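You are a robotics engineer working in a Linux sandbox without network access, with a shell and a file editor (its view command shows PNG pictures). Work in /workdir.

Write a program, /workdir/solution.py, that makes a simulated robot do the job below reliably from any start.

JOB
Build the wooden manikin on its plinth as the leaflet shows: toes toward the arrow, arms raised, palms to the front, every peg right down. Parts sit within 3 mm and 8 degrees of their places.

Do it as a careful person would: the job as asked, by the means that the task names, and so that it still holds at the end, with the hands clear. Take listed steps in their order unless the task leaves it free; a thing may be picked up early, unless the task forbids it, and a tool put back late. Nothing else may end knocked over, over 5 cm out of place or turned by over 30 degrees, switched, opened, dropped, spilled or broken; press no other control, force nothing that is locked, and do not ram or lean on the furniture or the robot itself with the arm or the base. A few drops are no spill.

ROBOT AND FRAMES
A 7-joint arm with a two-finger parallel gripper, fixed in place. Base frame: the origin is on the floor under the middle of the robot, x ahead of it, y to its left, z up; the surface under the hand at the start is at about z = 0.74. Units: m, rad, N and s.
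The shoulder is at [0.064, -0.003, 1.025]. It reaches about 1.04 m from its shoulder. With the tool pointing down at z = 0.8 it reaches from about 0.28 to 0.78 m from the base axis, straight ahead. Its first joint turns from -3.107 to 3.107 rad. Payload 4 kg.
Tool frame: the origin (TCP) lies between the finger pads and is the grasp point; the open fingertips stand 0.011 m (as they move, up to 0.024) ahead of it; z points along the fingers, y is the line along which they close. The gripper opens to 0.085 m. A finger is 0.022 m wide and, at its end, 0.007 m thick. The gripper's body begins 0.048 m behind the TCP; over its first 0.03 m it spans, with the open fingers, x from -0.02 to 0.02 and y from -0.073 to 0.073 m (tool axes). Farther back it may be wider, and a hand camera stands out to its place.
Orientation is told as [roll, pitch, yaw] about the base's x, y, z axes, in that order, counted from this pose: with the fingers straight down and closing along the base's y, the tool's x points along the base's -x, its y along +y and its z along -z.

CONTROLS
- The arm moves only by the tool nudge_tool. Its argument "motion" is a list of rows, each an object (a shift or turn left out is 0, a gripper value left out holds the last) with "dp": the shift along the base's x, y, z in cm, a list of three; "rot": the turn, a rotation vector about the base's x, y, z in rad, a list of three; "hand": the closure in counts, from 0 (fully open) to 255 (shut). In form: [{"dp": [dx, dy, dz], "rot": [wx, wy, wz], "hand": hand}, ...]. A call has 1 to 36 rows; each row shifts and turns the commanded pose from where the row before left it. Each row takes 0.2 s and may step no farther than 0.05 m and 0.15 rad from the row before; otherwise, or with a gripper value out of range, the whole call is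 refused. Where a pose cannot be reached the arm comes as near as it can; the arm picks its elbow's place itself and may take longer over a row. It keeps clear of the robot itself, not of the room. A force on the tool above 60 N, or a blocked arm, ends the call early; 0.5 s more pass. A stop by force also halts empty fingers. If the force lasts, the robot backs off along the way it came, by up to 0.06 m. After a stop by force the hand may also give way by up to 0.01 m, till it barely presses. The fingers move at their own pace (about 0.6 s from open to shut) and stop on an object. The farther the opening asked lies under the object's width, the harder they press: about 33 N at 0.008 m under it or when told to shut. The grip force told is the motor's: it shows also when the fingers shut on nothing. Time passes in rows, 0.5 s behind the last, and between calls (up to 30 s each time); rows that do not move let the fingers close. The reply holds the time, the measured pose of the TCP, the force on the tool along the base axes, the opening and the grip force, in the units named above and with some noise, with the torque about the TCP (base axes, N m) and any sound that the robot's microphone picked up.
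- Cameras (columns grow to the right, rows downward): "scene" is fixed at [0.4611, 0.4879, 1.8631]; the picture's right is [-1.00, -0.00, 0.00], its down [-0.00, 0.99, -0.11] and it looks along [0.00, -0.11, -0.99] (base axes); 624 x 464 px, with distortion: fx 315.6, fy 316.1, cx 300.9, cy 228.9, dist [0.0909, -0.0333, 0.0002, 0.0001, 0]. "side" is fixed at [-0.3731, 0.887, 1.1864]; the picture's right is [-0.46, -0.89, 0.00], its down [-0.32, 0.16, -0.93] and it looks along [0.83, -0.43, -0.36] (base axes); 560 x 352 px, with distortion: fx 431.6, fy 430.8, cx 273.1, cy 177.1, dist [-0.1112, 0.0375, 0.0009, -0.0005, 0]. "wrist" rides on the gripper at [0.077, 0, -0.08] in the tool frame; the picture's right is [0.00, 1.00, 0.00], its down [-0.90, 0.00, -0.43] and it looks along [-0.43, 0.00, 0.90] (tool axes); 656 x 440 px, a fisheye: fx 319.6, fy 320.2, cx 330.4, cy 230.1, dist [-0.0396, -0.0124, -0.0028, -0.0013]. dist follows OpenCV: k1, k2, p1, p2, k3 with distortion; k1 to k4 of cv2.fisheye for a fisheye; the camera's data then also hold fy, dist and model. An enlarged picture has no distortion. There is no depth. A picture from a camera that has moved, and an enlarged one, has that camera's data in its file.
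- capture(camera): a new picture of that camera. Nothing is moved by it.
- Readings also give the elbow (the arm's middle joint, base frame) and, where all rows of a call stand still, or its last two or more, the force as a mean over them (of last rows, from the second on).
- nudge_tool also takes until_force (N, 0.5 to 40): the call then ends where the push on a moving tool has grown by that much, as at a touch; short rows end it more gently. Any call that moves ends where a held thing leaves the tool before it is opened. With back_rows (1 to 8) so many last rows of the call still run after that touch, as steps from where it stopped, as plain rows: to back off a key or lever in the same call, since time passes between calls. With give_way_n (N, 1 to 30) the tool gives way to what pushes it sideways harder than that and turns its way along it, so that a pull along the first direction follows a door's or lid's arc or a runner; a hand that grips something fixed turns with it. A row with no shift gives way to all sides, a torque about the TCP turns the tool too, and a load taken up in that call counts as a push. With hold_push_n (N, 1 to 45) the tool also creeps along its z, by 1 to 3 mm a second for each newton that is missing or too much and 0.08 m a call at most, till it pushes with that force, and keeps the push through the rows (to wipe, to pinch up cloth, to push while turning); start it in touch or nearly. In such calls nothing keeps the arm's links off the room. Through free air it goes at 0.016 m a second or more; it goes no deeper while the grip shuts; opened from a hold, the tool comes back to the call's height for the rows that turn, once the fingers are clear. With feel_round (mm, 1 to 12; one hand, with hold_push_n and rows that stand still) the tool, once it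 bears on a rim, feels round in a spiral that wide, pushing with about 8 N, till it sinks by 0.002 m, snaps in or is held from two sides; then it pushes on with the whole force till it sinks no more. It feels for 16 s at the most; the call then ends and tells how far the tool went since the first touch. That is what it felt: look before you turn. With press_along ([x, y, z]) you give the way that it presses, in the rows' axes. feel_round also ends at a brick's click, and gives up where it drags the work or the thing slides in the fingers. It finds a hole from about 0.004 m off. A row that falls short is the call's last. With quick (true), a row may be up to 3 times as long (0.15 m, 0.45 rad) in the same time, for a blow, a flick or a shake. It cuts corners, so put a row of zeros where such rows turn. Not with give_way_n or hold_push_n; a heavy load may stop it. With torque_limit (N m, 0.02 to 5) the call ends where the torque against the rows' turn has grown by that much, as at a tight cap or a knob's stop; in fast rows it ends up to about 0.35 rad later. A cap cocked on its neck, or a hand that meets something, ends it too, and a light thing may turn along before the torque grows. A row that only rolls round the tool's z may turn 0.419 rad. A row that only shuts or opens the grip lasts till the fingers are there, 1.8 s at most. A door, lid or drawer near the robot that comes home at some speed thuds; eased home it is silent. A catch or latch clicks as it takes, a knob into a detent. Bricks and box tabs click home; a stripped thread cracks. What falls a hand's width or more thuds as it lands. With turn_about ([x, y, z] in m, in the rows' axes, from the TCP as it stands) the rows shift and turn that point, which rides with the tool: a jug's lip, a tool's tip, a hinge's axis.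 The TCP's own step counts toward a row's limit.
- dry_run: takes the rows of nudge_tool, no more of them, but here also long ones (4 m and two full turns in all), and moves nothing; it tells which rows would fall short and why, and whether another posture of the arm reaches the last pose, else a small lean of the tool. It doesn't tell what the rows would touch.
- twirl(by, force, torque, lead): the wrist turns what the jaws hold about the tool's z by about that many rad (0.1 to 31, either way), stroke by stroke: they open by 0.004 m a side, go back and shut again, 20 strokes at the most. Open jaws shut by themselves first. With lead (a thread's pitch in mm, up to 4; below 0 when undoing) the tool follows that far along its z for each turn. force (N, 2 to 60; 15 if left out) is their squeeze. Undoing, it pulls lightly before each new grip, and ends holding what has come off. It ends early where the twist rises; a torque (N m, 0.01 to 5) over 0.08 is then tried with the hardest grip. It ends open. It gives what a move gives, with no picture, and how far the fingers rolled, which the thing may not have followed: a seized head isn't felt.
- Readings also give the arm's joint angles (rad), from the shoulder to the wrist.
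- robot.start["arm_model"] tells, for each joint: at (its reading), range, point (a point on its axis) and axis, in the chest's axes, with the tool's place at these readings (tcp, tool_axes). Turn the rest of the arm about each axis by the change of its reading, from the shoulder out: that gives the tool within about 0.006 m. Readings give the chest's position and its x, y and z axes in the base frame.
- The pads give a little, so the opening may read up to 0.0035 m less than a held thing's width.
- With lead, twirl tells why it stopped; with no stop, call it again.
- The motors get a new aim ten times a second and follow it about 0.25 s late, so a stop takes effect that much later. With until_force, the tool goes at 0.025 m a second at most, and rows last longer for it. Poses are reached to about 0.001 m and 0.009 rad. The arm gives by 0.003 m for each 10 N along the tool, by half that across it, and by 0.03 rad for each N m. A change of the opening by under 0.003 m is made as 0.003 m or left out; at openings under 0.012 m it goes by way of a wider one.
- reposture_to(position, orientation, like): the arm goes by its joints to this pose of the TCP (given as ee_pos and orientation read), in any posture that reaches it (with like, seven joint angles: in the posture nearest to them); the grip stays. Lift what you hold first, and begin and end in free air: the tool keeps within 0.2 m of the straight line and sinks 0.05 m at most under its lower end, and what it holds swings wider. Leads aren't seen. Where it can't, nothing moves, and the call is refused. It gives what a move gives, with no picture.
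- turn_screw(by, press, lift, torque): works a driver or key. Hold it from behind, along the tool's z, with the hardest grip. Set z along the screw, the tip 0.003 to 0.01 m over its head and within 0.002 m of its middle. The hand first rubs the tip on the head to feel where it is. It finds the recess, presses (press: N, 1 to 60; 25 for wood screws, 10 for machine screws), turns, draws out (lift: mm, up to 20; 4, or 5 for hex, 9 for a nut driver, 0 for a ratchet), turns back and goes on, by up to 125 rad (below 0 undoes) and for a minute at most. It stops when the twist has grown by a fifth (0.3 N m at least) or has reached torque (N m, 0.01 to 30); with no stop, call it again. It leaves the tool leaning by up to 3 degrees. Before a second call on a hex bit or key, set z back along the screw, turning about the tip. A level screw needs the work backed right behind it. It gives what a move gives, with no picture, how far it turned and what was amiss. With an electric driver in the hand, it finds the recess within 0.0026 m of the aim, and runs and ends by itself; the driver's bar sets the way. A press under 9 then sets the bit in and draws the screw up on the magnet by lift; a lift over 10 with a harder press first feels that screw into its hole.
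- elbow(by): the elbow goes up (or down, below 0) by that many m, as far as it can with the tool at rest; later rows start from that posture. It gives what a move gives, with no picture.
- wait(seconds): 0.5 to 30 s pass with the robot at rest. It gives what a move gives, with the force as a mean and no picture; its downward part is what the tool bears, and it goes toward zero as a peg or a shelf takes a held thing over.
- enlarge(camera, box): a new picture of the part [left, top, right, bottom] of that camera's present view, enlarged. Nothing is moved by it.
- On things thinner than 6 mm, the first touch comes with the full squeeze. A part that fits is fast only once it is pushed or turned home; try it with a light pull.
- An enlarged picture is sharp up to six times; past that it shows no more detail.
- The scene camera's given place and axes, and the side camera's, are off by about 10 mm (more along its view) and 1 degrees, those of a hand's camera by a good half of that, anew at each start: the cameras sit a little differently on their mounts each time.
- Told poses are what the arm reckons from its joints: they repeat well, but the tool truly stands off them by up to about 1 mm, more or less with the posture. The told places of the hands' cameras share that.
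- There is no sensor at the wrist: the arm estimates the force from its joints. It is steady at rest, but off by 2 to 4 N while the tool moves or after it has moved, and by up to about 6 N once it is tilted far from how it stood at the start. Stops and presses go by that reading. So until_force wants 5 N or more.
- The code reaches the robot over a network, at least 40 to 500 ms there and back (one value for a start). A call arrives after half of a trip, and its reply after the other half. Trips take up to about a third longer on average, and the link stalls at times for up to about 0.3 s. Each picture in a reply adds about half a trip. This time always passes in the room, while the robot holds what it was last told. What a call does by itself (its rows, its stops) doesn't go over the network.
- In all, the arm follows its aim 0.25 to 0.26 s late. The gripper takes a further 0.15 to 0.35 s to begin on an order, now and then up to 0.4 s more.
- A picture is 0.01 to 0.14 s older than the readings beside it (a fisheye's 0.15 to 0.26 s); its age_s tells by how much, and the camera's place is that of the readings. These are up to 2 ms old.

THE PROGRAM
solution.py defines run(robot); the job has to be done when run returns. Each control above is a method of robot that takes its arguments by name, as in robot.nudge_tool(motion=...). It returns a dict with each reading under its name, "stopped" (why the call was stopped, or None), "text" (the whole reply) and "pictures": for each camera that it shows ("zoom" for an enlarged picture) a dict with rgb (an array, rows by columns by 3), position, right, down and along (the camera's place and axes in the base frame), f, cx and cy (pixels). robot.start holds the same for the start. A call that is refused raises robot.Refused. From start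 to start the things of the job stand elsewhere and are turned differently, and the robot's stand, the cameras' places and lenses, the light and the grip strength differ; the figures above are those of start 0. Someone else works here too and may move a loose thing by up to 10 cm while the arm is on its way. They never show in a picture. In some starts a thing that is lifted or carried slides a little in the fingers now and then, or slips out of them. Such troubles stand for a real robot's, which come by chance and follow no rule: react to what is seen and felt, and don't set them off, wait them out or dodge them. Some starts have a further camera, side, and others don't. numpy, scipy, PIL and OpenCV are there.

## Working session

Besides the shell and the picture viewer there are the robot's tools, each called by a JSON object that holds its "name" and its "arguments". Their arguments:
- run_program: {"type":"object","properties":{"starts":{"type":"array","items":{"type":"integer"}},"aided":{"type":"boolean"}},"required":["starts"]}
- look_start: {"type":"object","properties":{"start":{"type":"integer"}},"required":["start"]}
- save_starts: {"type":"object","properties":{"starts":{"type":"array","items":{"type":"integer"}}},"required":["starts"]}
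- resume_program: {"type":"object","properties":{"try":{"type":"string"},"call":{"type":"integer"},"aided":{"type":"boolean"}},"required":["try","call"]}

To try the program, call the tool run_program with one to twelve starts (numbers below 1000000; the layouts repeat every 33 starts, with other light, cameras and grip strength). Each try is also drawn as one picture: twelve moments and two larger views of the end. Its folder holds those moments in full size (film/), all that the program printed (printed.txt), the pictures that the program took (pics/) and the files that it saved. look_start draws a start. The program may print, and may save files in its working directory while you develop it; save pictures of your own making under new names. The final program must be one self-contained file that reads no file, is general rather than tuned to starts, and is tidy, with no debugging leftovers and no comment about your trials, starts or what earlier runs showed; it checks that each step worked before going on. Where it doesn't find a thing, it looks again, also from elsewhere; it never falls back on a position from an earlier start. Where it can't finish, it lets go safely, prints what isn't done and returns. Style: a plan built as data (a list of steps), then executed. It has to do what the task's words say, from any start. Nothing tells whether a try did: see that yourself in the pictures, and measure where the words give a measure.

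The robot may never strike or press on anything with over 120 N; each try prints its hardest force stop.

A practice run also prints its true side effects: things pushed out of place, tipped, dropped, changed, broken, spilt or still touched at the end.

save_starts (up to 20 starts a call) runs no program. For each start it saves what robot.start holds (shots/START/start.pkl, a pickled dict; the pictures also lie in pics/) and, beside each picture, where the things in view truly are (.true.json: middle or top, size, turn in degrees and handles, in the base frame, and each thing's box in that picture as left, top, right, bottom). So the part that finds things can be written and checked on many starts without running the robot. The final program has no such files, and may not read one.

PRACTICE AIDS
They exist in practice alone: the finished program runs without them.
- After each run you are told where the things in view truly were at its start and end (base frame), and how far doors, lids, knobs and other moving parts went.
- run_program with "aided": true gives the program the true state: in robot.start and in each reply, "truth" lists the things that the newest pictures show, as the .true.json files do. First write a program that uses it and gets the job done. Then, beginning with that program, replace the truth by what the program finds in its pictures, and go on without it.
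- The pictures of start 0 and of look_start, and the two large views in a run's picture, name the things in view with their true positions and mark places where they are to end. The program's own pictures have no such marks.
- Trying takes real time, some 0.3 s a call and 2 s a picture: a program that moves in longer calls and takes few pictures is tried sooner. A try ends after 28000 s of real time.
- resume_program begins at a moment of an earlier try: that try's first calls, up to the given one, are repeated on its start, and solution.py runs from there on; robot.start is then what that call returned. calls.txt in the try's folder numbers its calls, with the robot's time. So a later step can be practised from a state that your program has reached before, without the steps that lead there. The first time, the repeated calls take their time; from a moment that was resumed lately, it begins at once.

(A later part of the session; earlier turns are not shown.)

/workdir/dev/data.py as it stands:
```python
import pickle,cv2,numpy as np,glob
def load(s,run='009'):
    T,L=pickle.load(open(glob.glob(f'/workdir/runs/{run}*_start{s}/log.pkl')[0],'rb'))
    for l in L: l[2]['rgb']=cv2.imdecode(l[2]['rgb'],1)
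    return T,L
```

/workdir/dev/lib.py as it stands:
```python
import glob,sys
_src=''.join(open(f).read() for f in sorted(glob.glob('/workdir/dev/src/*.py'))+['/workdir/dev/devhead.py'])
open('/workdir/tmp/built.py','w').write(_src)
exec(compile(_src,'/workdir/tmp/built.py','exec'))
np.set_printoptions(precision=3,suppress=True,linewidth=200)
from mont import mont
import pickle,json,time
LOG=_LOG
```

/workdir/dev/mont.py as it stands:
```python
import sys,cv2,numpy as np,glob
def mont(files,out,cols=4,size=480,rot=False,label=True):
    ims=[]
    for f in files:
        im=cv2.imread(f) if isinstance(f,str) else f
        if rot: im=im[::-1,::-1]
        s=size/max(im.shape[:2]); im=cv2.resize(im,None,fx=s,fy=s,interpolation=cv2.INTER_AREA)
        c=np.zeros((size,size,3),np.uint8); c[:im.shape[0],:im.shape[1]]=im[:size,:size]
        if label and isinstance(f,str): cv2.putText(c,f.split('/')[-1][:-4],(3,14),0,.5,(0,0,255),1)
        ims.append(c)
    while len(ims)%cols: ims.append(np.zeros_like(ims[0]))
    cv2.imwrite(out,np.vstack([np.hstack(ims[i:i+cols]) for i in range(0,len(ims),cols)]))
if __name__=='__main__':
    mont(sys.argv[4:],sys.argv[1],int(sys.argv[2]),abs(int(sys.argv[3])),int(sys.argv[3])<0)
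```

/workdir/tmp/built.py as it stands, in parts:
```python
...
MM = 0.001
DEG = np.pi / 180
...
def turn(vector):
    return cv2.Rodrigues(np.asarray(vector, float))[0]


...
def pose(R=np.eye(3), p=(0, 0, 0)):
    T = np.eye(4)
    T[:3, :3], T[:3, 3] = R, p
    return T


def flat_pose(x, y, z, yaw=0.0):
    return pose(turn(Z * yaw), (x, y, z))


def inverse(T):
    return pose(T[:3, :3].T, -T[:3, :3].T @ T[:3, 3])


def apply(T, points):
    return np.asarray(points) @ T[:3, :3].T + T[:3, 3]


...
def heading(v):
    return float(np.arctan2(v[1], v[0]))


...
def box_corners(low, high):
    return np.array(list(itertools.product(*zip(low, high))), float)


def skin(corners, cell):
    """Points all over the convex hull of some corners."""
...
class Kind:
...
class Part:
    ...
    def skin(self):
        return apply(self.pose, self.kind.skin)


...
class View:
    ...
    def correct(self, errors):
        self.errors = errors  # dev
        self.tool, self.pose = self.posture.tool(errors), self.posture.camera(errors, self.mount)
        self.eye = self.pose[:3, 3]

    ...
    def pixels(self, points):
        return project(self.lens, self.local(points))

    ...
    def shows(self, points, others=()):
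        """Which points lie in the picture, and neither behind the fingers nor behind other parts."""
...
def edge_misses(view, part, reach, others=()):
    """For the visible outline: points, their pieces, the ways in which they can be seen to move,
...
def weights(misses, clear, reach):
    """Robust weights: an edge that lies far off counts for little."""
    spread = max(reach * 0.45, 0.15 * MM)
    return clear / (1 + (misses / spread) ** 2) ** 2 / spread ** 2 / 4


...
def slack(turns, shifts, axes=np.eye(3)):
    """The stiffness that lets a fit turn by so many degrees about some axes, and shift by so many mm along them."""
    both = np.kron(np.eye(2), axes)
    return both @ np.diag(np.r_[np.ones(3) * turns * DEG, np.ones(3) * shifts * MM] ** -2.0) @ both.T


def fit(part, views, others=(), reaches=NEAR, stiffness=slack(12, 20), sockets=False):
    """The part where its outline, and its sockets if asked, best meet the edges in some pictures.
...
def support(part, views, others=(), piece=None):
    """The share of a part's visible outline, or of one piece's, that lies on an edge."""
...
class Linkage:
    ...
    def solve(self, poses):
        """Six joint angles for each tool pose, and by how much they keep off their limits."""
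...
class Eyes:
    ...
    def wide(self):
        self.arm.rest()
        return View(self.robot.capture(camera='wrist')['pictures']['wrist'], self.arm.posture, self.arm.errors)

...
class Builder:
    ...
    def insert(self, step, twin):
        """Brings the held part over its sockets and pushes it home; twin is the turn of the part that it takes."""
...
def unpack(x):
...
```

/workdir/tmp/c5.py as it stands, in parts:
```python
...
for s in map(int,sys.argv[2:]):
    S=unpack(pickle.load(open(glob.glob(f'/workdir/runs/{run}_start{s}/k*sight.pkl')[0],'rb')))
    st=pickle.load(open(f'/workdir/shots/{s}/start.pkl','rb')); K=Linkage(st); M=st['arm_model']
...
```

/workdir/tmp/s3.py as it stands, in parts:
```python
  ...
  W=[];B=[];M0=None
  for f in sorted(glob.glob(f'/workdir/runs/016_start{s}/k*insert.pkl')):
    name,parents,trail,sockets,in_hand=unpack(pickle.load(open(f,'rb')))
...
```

View /workdir/tmp/a.png

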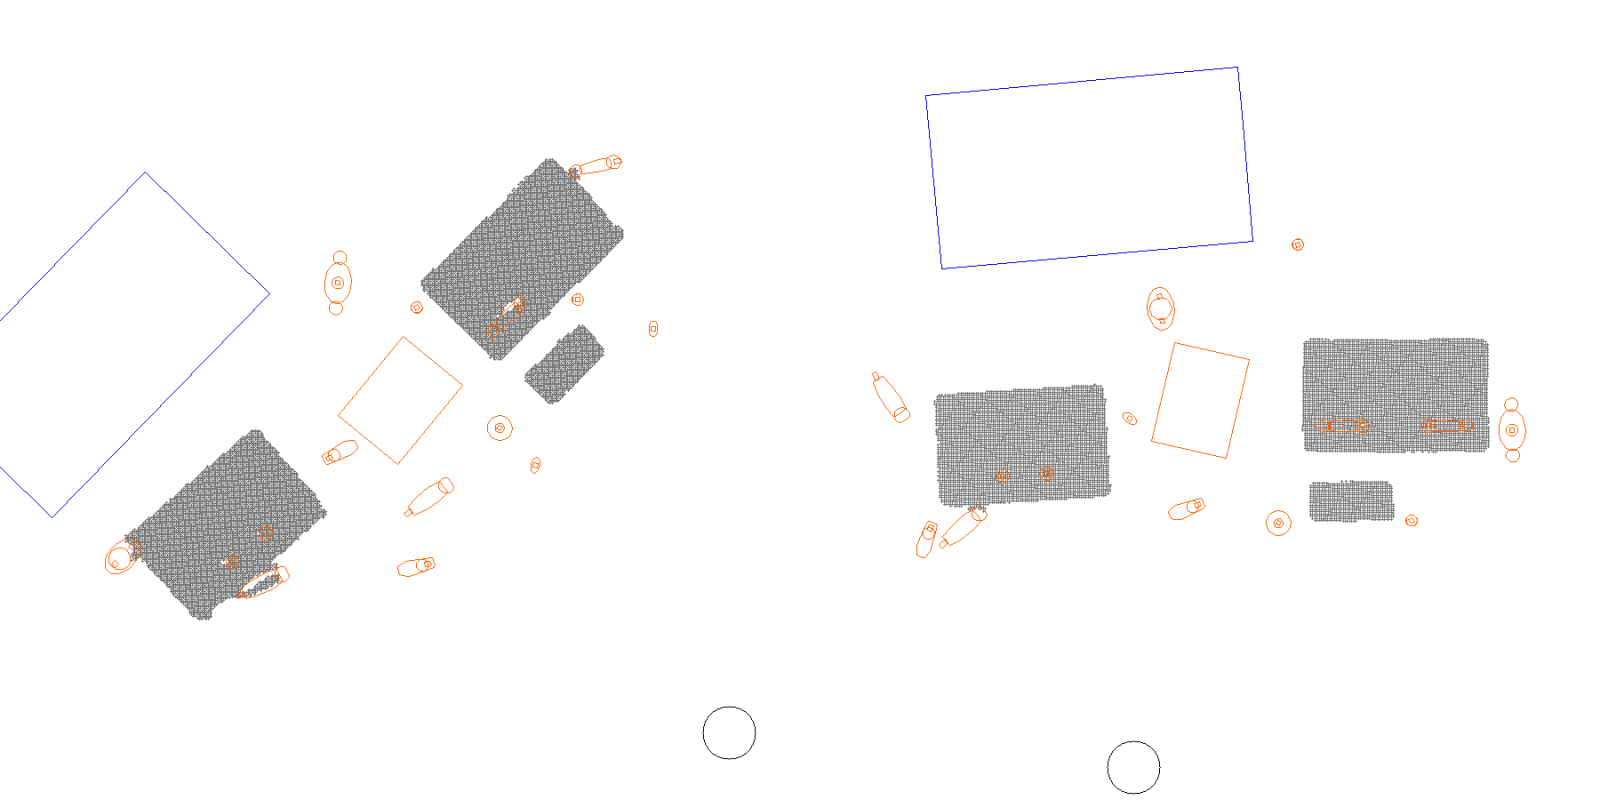

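```bash
cd /workdir; ls runs/*/k*wide.pkl | tr '\n' ' '; cat > tmp/t2.py <<'E'
import sys; sys.path.insert(0,'/workdir/dev')
from dv import *
import glob
for f in sorted(glob.glob('/workdir/runs/01[3-6]*/k*room.pkl')):
    R=unpack(pickle.load(open(f,'rb'))); o=[]
    for t in R['trays']:
        c,(w,h),a=cv2.minAreaRect(t[:,:2].astype(np.float32)); T=flat_pose(*c,0,a*DEG); l=apply(inverse(T),t)[:,:2]
        ext=[]
        for i in (0,1):
            bins=np.round(l[:,1-i]/.006); ext.append(np.median([np.ptp(l[bins==b,i]) for b in np.unique(bins)]))
        o.append(np.sort(ext)[::-1].round(3))
    print(f[14:26],*o)
E
python3 tmp/t2.py; python3 dev/mont.py tmp/a.png 3 650 $(ls runs/016_start0/pics/*.png | sed -n '3p;4p;5p;7p;8p;9p')
```

```text
runs/013_start0/k001_wide.pkl runs/013_start1/k001_wide.pkl runs/014_start0/k001_wide.pkl runs/014_start1/k001_wide.pkl runs/014_start14/k001_wide.pkl runs/014_start14/k007_wide.pkl runs/014_start22/k001_wide.pkl runs/014_start30/k001_wide.pkl runs/014_start30/k029_wide.pkl runs/016_start0/k001_wide.pkl runs/016_start3/k001_wide.pkl runs/016_start3/k019_wide.pkl runs/016_start4/k001_wide.pkl runs/016_start9/k001_wide.pkl 013_start0/k
013_start1/k
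014_start0/k
014_start1/k
014_start14/ [0.251 0.156] [0.108 0.048] [0.231 0.156]
014_start22/ [0.253 0.153] [0.114 0.054] [0.231 0.15 ]
014_start30/ [0.234 0.15 ] [0.111 0.058] [0.255 0.15 ]
016_start0/k [0.252 0.15 ] [0.105 0.054] [0.236 0.154]
016_start3/k [0.252 0.153] [0.111 0.051] [0.232 0.154]
016_start4/k [0.255 0.156] [0.114 0.054] [0.234 0.156]
016_start9/k [0.255 0.153] [0.114 0.054] [0.236 0.157]
```

View /workdir/tmp/a.png

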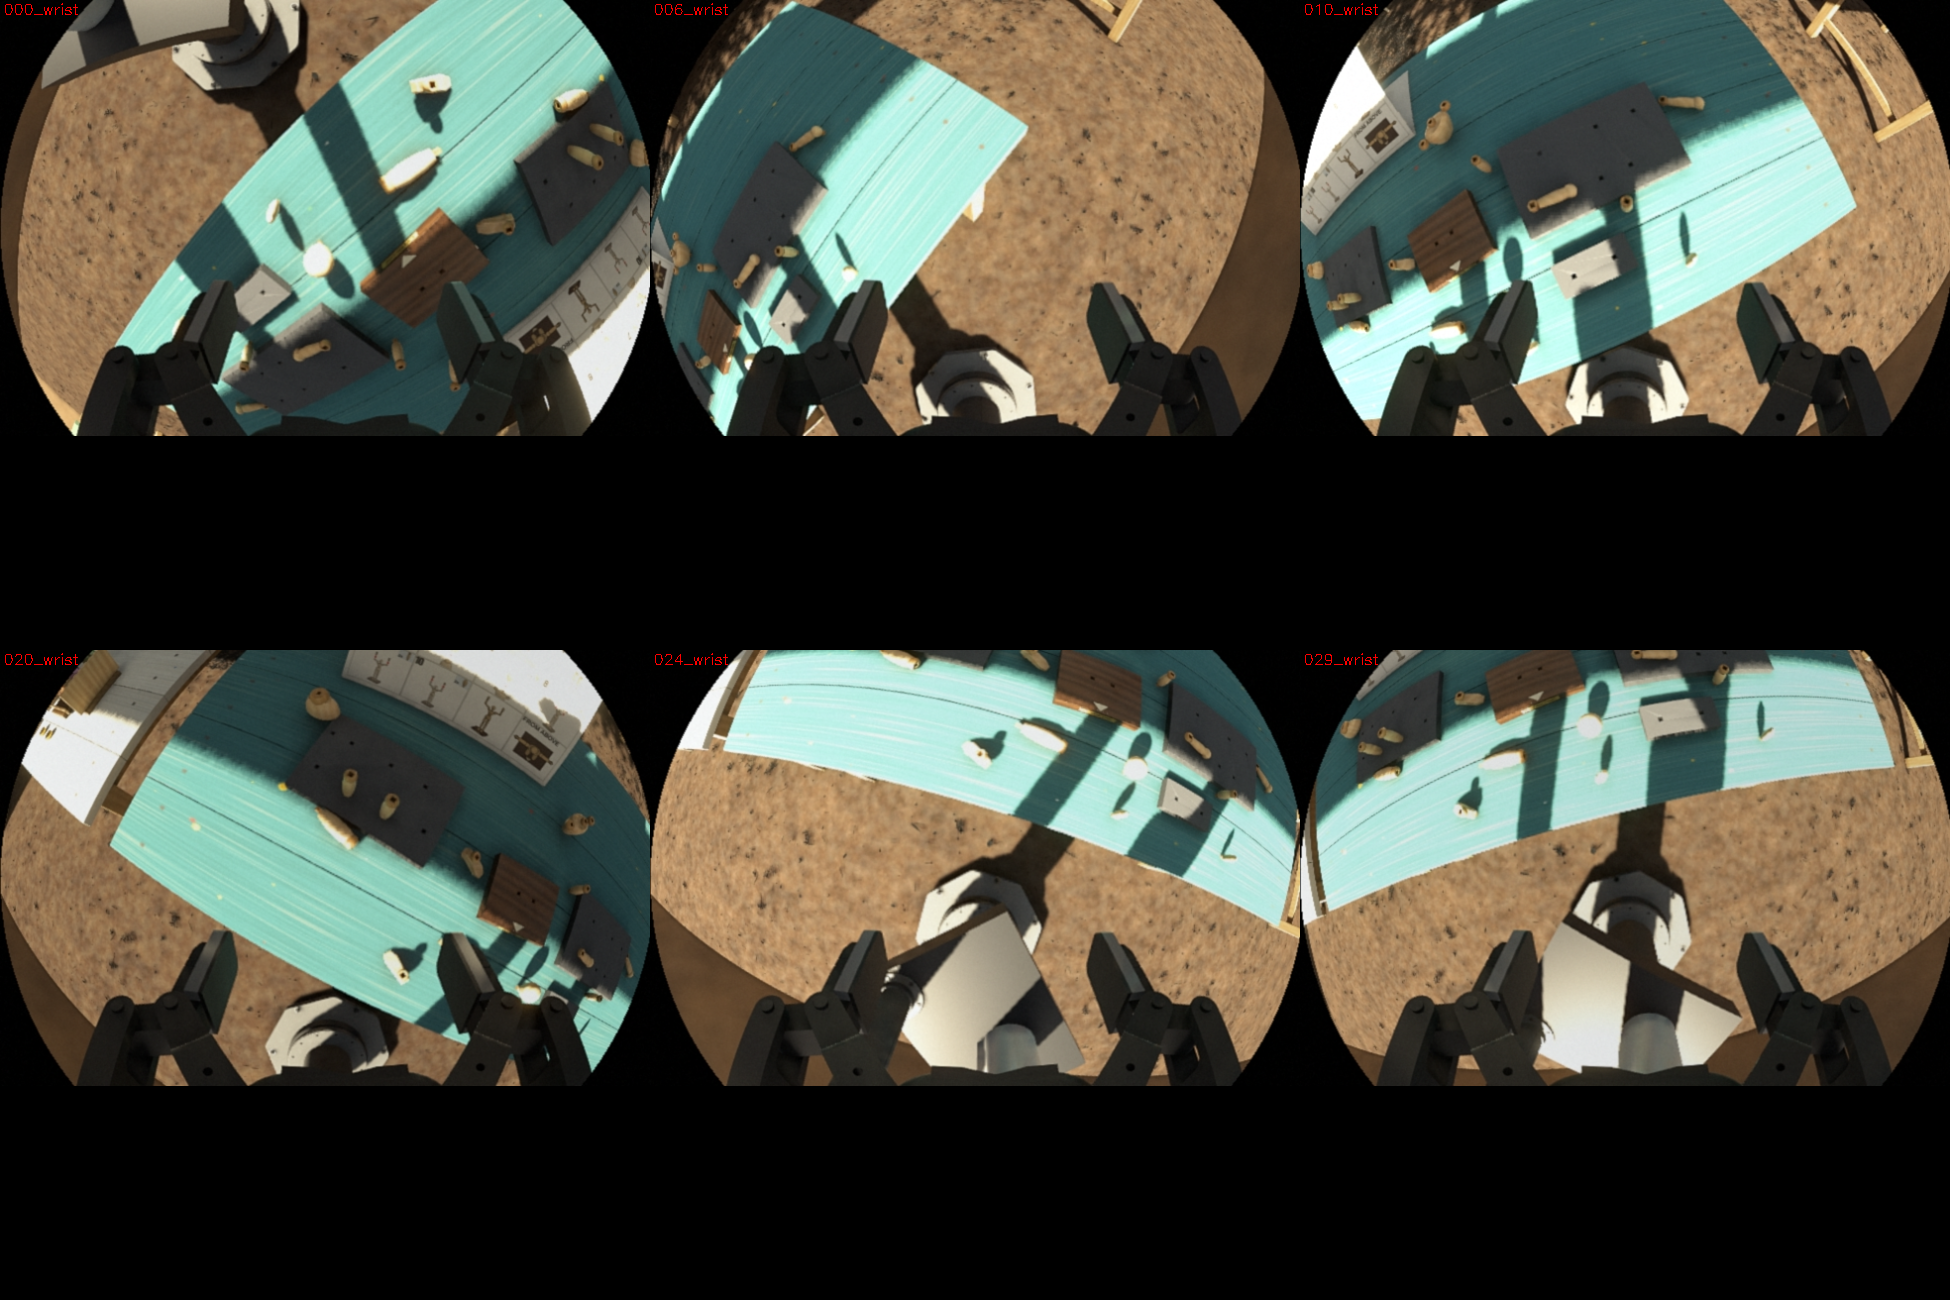

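```bash
cd /workdir; cat > tmp/m2.py <<'E'
import sys; sys.path.insert(0,'/workdir/dev')
from dv import *
import glob
ims=[]; near=np.array(eval(sys.argv[2]))
for f in sorted(glob.glob(sys.argv[1]+'/k*miss.pkl')):
    spot,views=unpack(pickle.load(open(f,'rb')))
    if np.linalg.norm(spot[:2]-near,axis=-1).min()<.012:
        for v in views[:3]: ims+=[v.raw[...,::-1].copy(),np.dstack([(v.wood*255).astype(np.uint8)]*3)]
mont(ims[:18],'/workdir/tmp/a.png',6,300)
E
python3 tmp/m2.py runs/016_start3 "[(.6,-.517),(.707,-.083)]"
```

```text
(no output)
```

View /workdir/tmp/a.png

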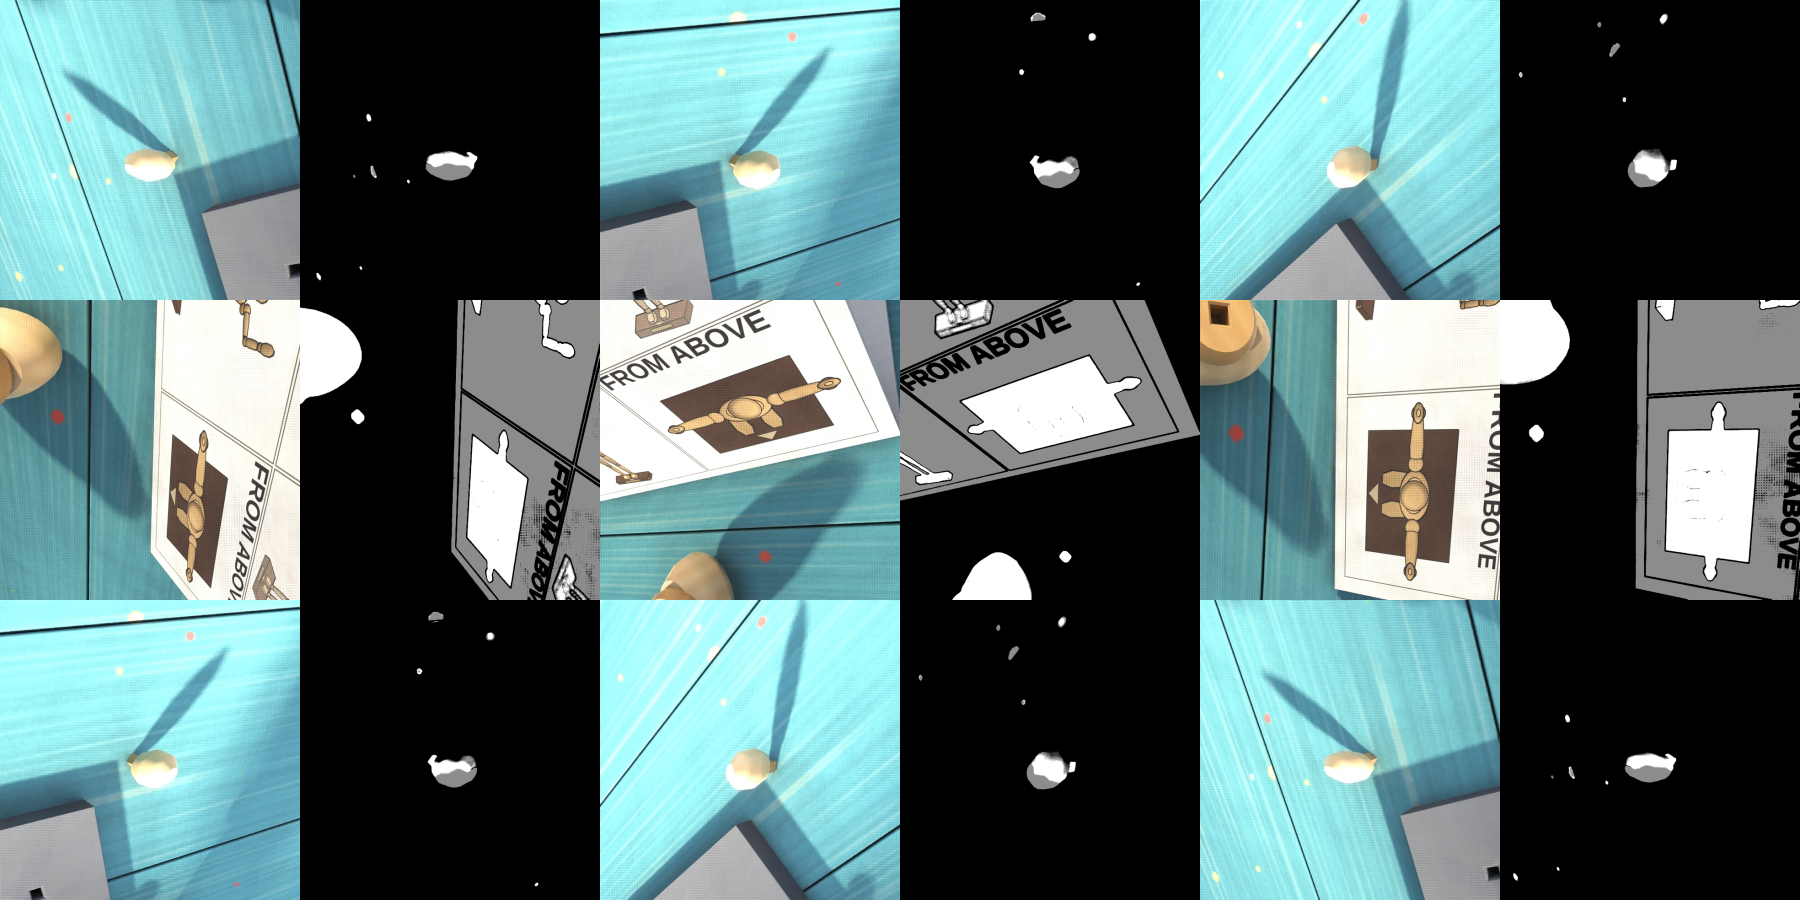

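```bash
cd /workdir; cp -r dev/src dev/src_016; cat > tmp/t3.py <<'E'
import sys; sys.path.insert(0,'/workdir/dev')
from dv import *
import glob
from scipy.optimize import least_squares
def tray(l,w,h): return Kind('tray',[box_corners((-l/2,-w/2,0),(l/2,w/2,h))],[],2,[Z],[])
ims=[]
for s in (0,3,4,9):
    d=f'/workdir/runs/016_start{s}/'
    R=unpack(pickle.load(open(glob.glob(d+'k*room.pkl')[0],'rb'))); corners,wide=unpack(pickle.load(open(d+'k001_wide.pkl','rb')))
    close=[v for p,vs in unpack(pickle.load(open(glob.glob(d+'k*sight.pkl')[0],'rb'))) for v in vs]
    for v in wide+close: v.correct(R['errors'])
    for t in R['trays']:
        c,(w,h),a=cv2.minAreaRect(t[:,:2].astype(np.float32))
        if w<h: w,h,a=h,w,a+90
        size=[110,50,17] if w<.15 else [250,150,17] if np.abs(apply(inverse(flat_pose(*c,0,a*DEG)),t)[:,0]).__gt__(.119).mean()>.035 else [230,150,17]
        p=Part(tray(*size),flat_pose(*c,R['table'],a*DEG)); others=[R['plinth']]+R['loose']
        p=fit(p,wide,others,(2,2,2,2,2,2),slack((.01,.01,5),(10,10,.01)))
        vs=[v for v in close if v.shows(p.skin[::50]).any()]
        q=fit(p,wide+vs,others,(2,1.5,1,.6),slack((.01,.01,5),(10,10,.01)))
        J=[];r=[];W=[]
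        for v in vs:
            pts,_,ways,m,cl=edge_misses(v,q,1.5*MM,others); l=apply(inverse(q.pose),pts); wl=ways@q.pose[:3,:3]
            J.append(np.c_[wl[:,0]*l[:,0]/size[0]*1e3,wl[:,1]*l[:,1]/size[1]*1e3,wl[:,2]*l[:,2]/.017,wl[:,:2],np.cross(l,wl)[:,2]]); r.append(m); W.append(weights(m,cl,1.5*MM))
        J=np.vstack(J);r=np.concatenate(r);W=np.concatenate(W)
        x=np.linalg.solve(J.T@(J*W[:,None])+np.eye(6)*1e5,J.T@(W*r))
        print(s,size,len(vs),'wide->close',(q.middle-p.middle)*1e3,'%.2f'%(heading(q.pose[:3,0])/DEG),'sup %.2f %.2f'%(support(q,wide,others),support(q,vs,others)),'dsize',x[:3]*1e3, q.pose[:2,3]@turn(Z*heading(q.pose[:3,0]))[:2,:2])
    if s in (3,0):
        for v in wide[1:4]:
            im=v.raw[...,::-1].copy()
            for u in v.pixels(np.linspace(R['leaflet'][0],R['leaflet'][4],60)): cv2.circle(im,tuple(np.round(u).astype(int)),1,(0,0,255),-1)
            ims.append(im)
mont(ims,'/workdir/tmp/a.png',3,600)
E
python3 tmp/t3.py
```

```text
0 [250, 150, 17] 21 wide->close [-0.261 -0.57   0.002] 135.49 sup 0.40 0.15 dsize [-0.115  0.021  0.614] [-0.271 -0.659]
0 [110, 50, 17] 22 wide->close [-0.103 -0.552  0.002] 134.91 sup 0.60 0.49 dsize [-0.029  0.323  0.253] [-0.199 -0.517]
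0 [230, 150, 17] 19 wide->close [ 0.105  0.121 -0.   ] 131.01 sup 0.29 0.07 dsize [ 0.251  0.091 -0.209] [ 0.339 -0.658]
3 [250, 150, 17] 16 wide->close [-0.834 -0.053  0.005] 89.72 sup 0.77 0.40 dsize [-0.346  0.103  0.905] [-0.358 -0.512]
3 [110, 50, 17] 15 wide->close [-0.6   -0.387 -0.002] 90.15 sup 0.73 0.51 dsize [-0.395  0.381  0.554] [-0.301 -0.364]
3 [230, 150, 17] 24 wide->close [ 0.476 -0.507  0.008] 93.49 sup 0.73 0.64 dsize [-0.36  -0.264  0.872] [ 0.126 -0.45 ]
4 [250, 150, 17] 21 wide->close [-0.891 -0.324  0.006] 90.12 sup 0.80 0.62 dsize [-0.388 -0.324  0.703] [-0.361 -0.509]
4 [110, 50, 17] 15 wide->close [-0.258 -0.246 -0.001] 89.81 sup 0.81 0.68 dsize [-0.126  0.308  0.033] [-0.299 -0.366]
4 [230, 150, 17] 21 wide->close [-0.553 -0.659  0.003] 89.94 sup 0.84 0.63 dsize [-0.283 -0.177  0.608] [ 0.161 -0.509]
9 [250, 150, 17] 25 wide->close [-0.464 -1.101  0.004] 135.19 sup 0.62 0.46 dsize [ 0.024 -0.065  0.711] [-0.261 -0.609]
9 [110, 50, 17] 18 wide->close [-1.078 -0.598  0.001] 135.19 sup 0.40 0.52 dsize [-0.255  0.19   0.397] [-0.201 -0.465]
9 [230, 150, 17] 17 wide->close [ 0.121 -0.631  0.002] 123.16 sup 0.63 0.33 dsize [-0.49  -0.778  1.05 ] [ 0.408 -0.568]
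```

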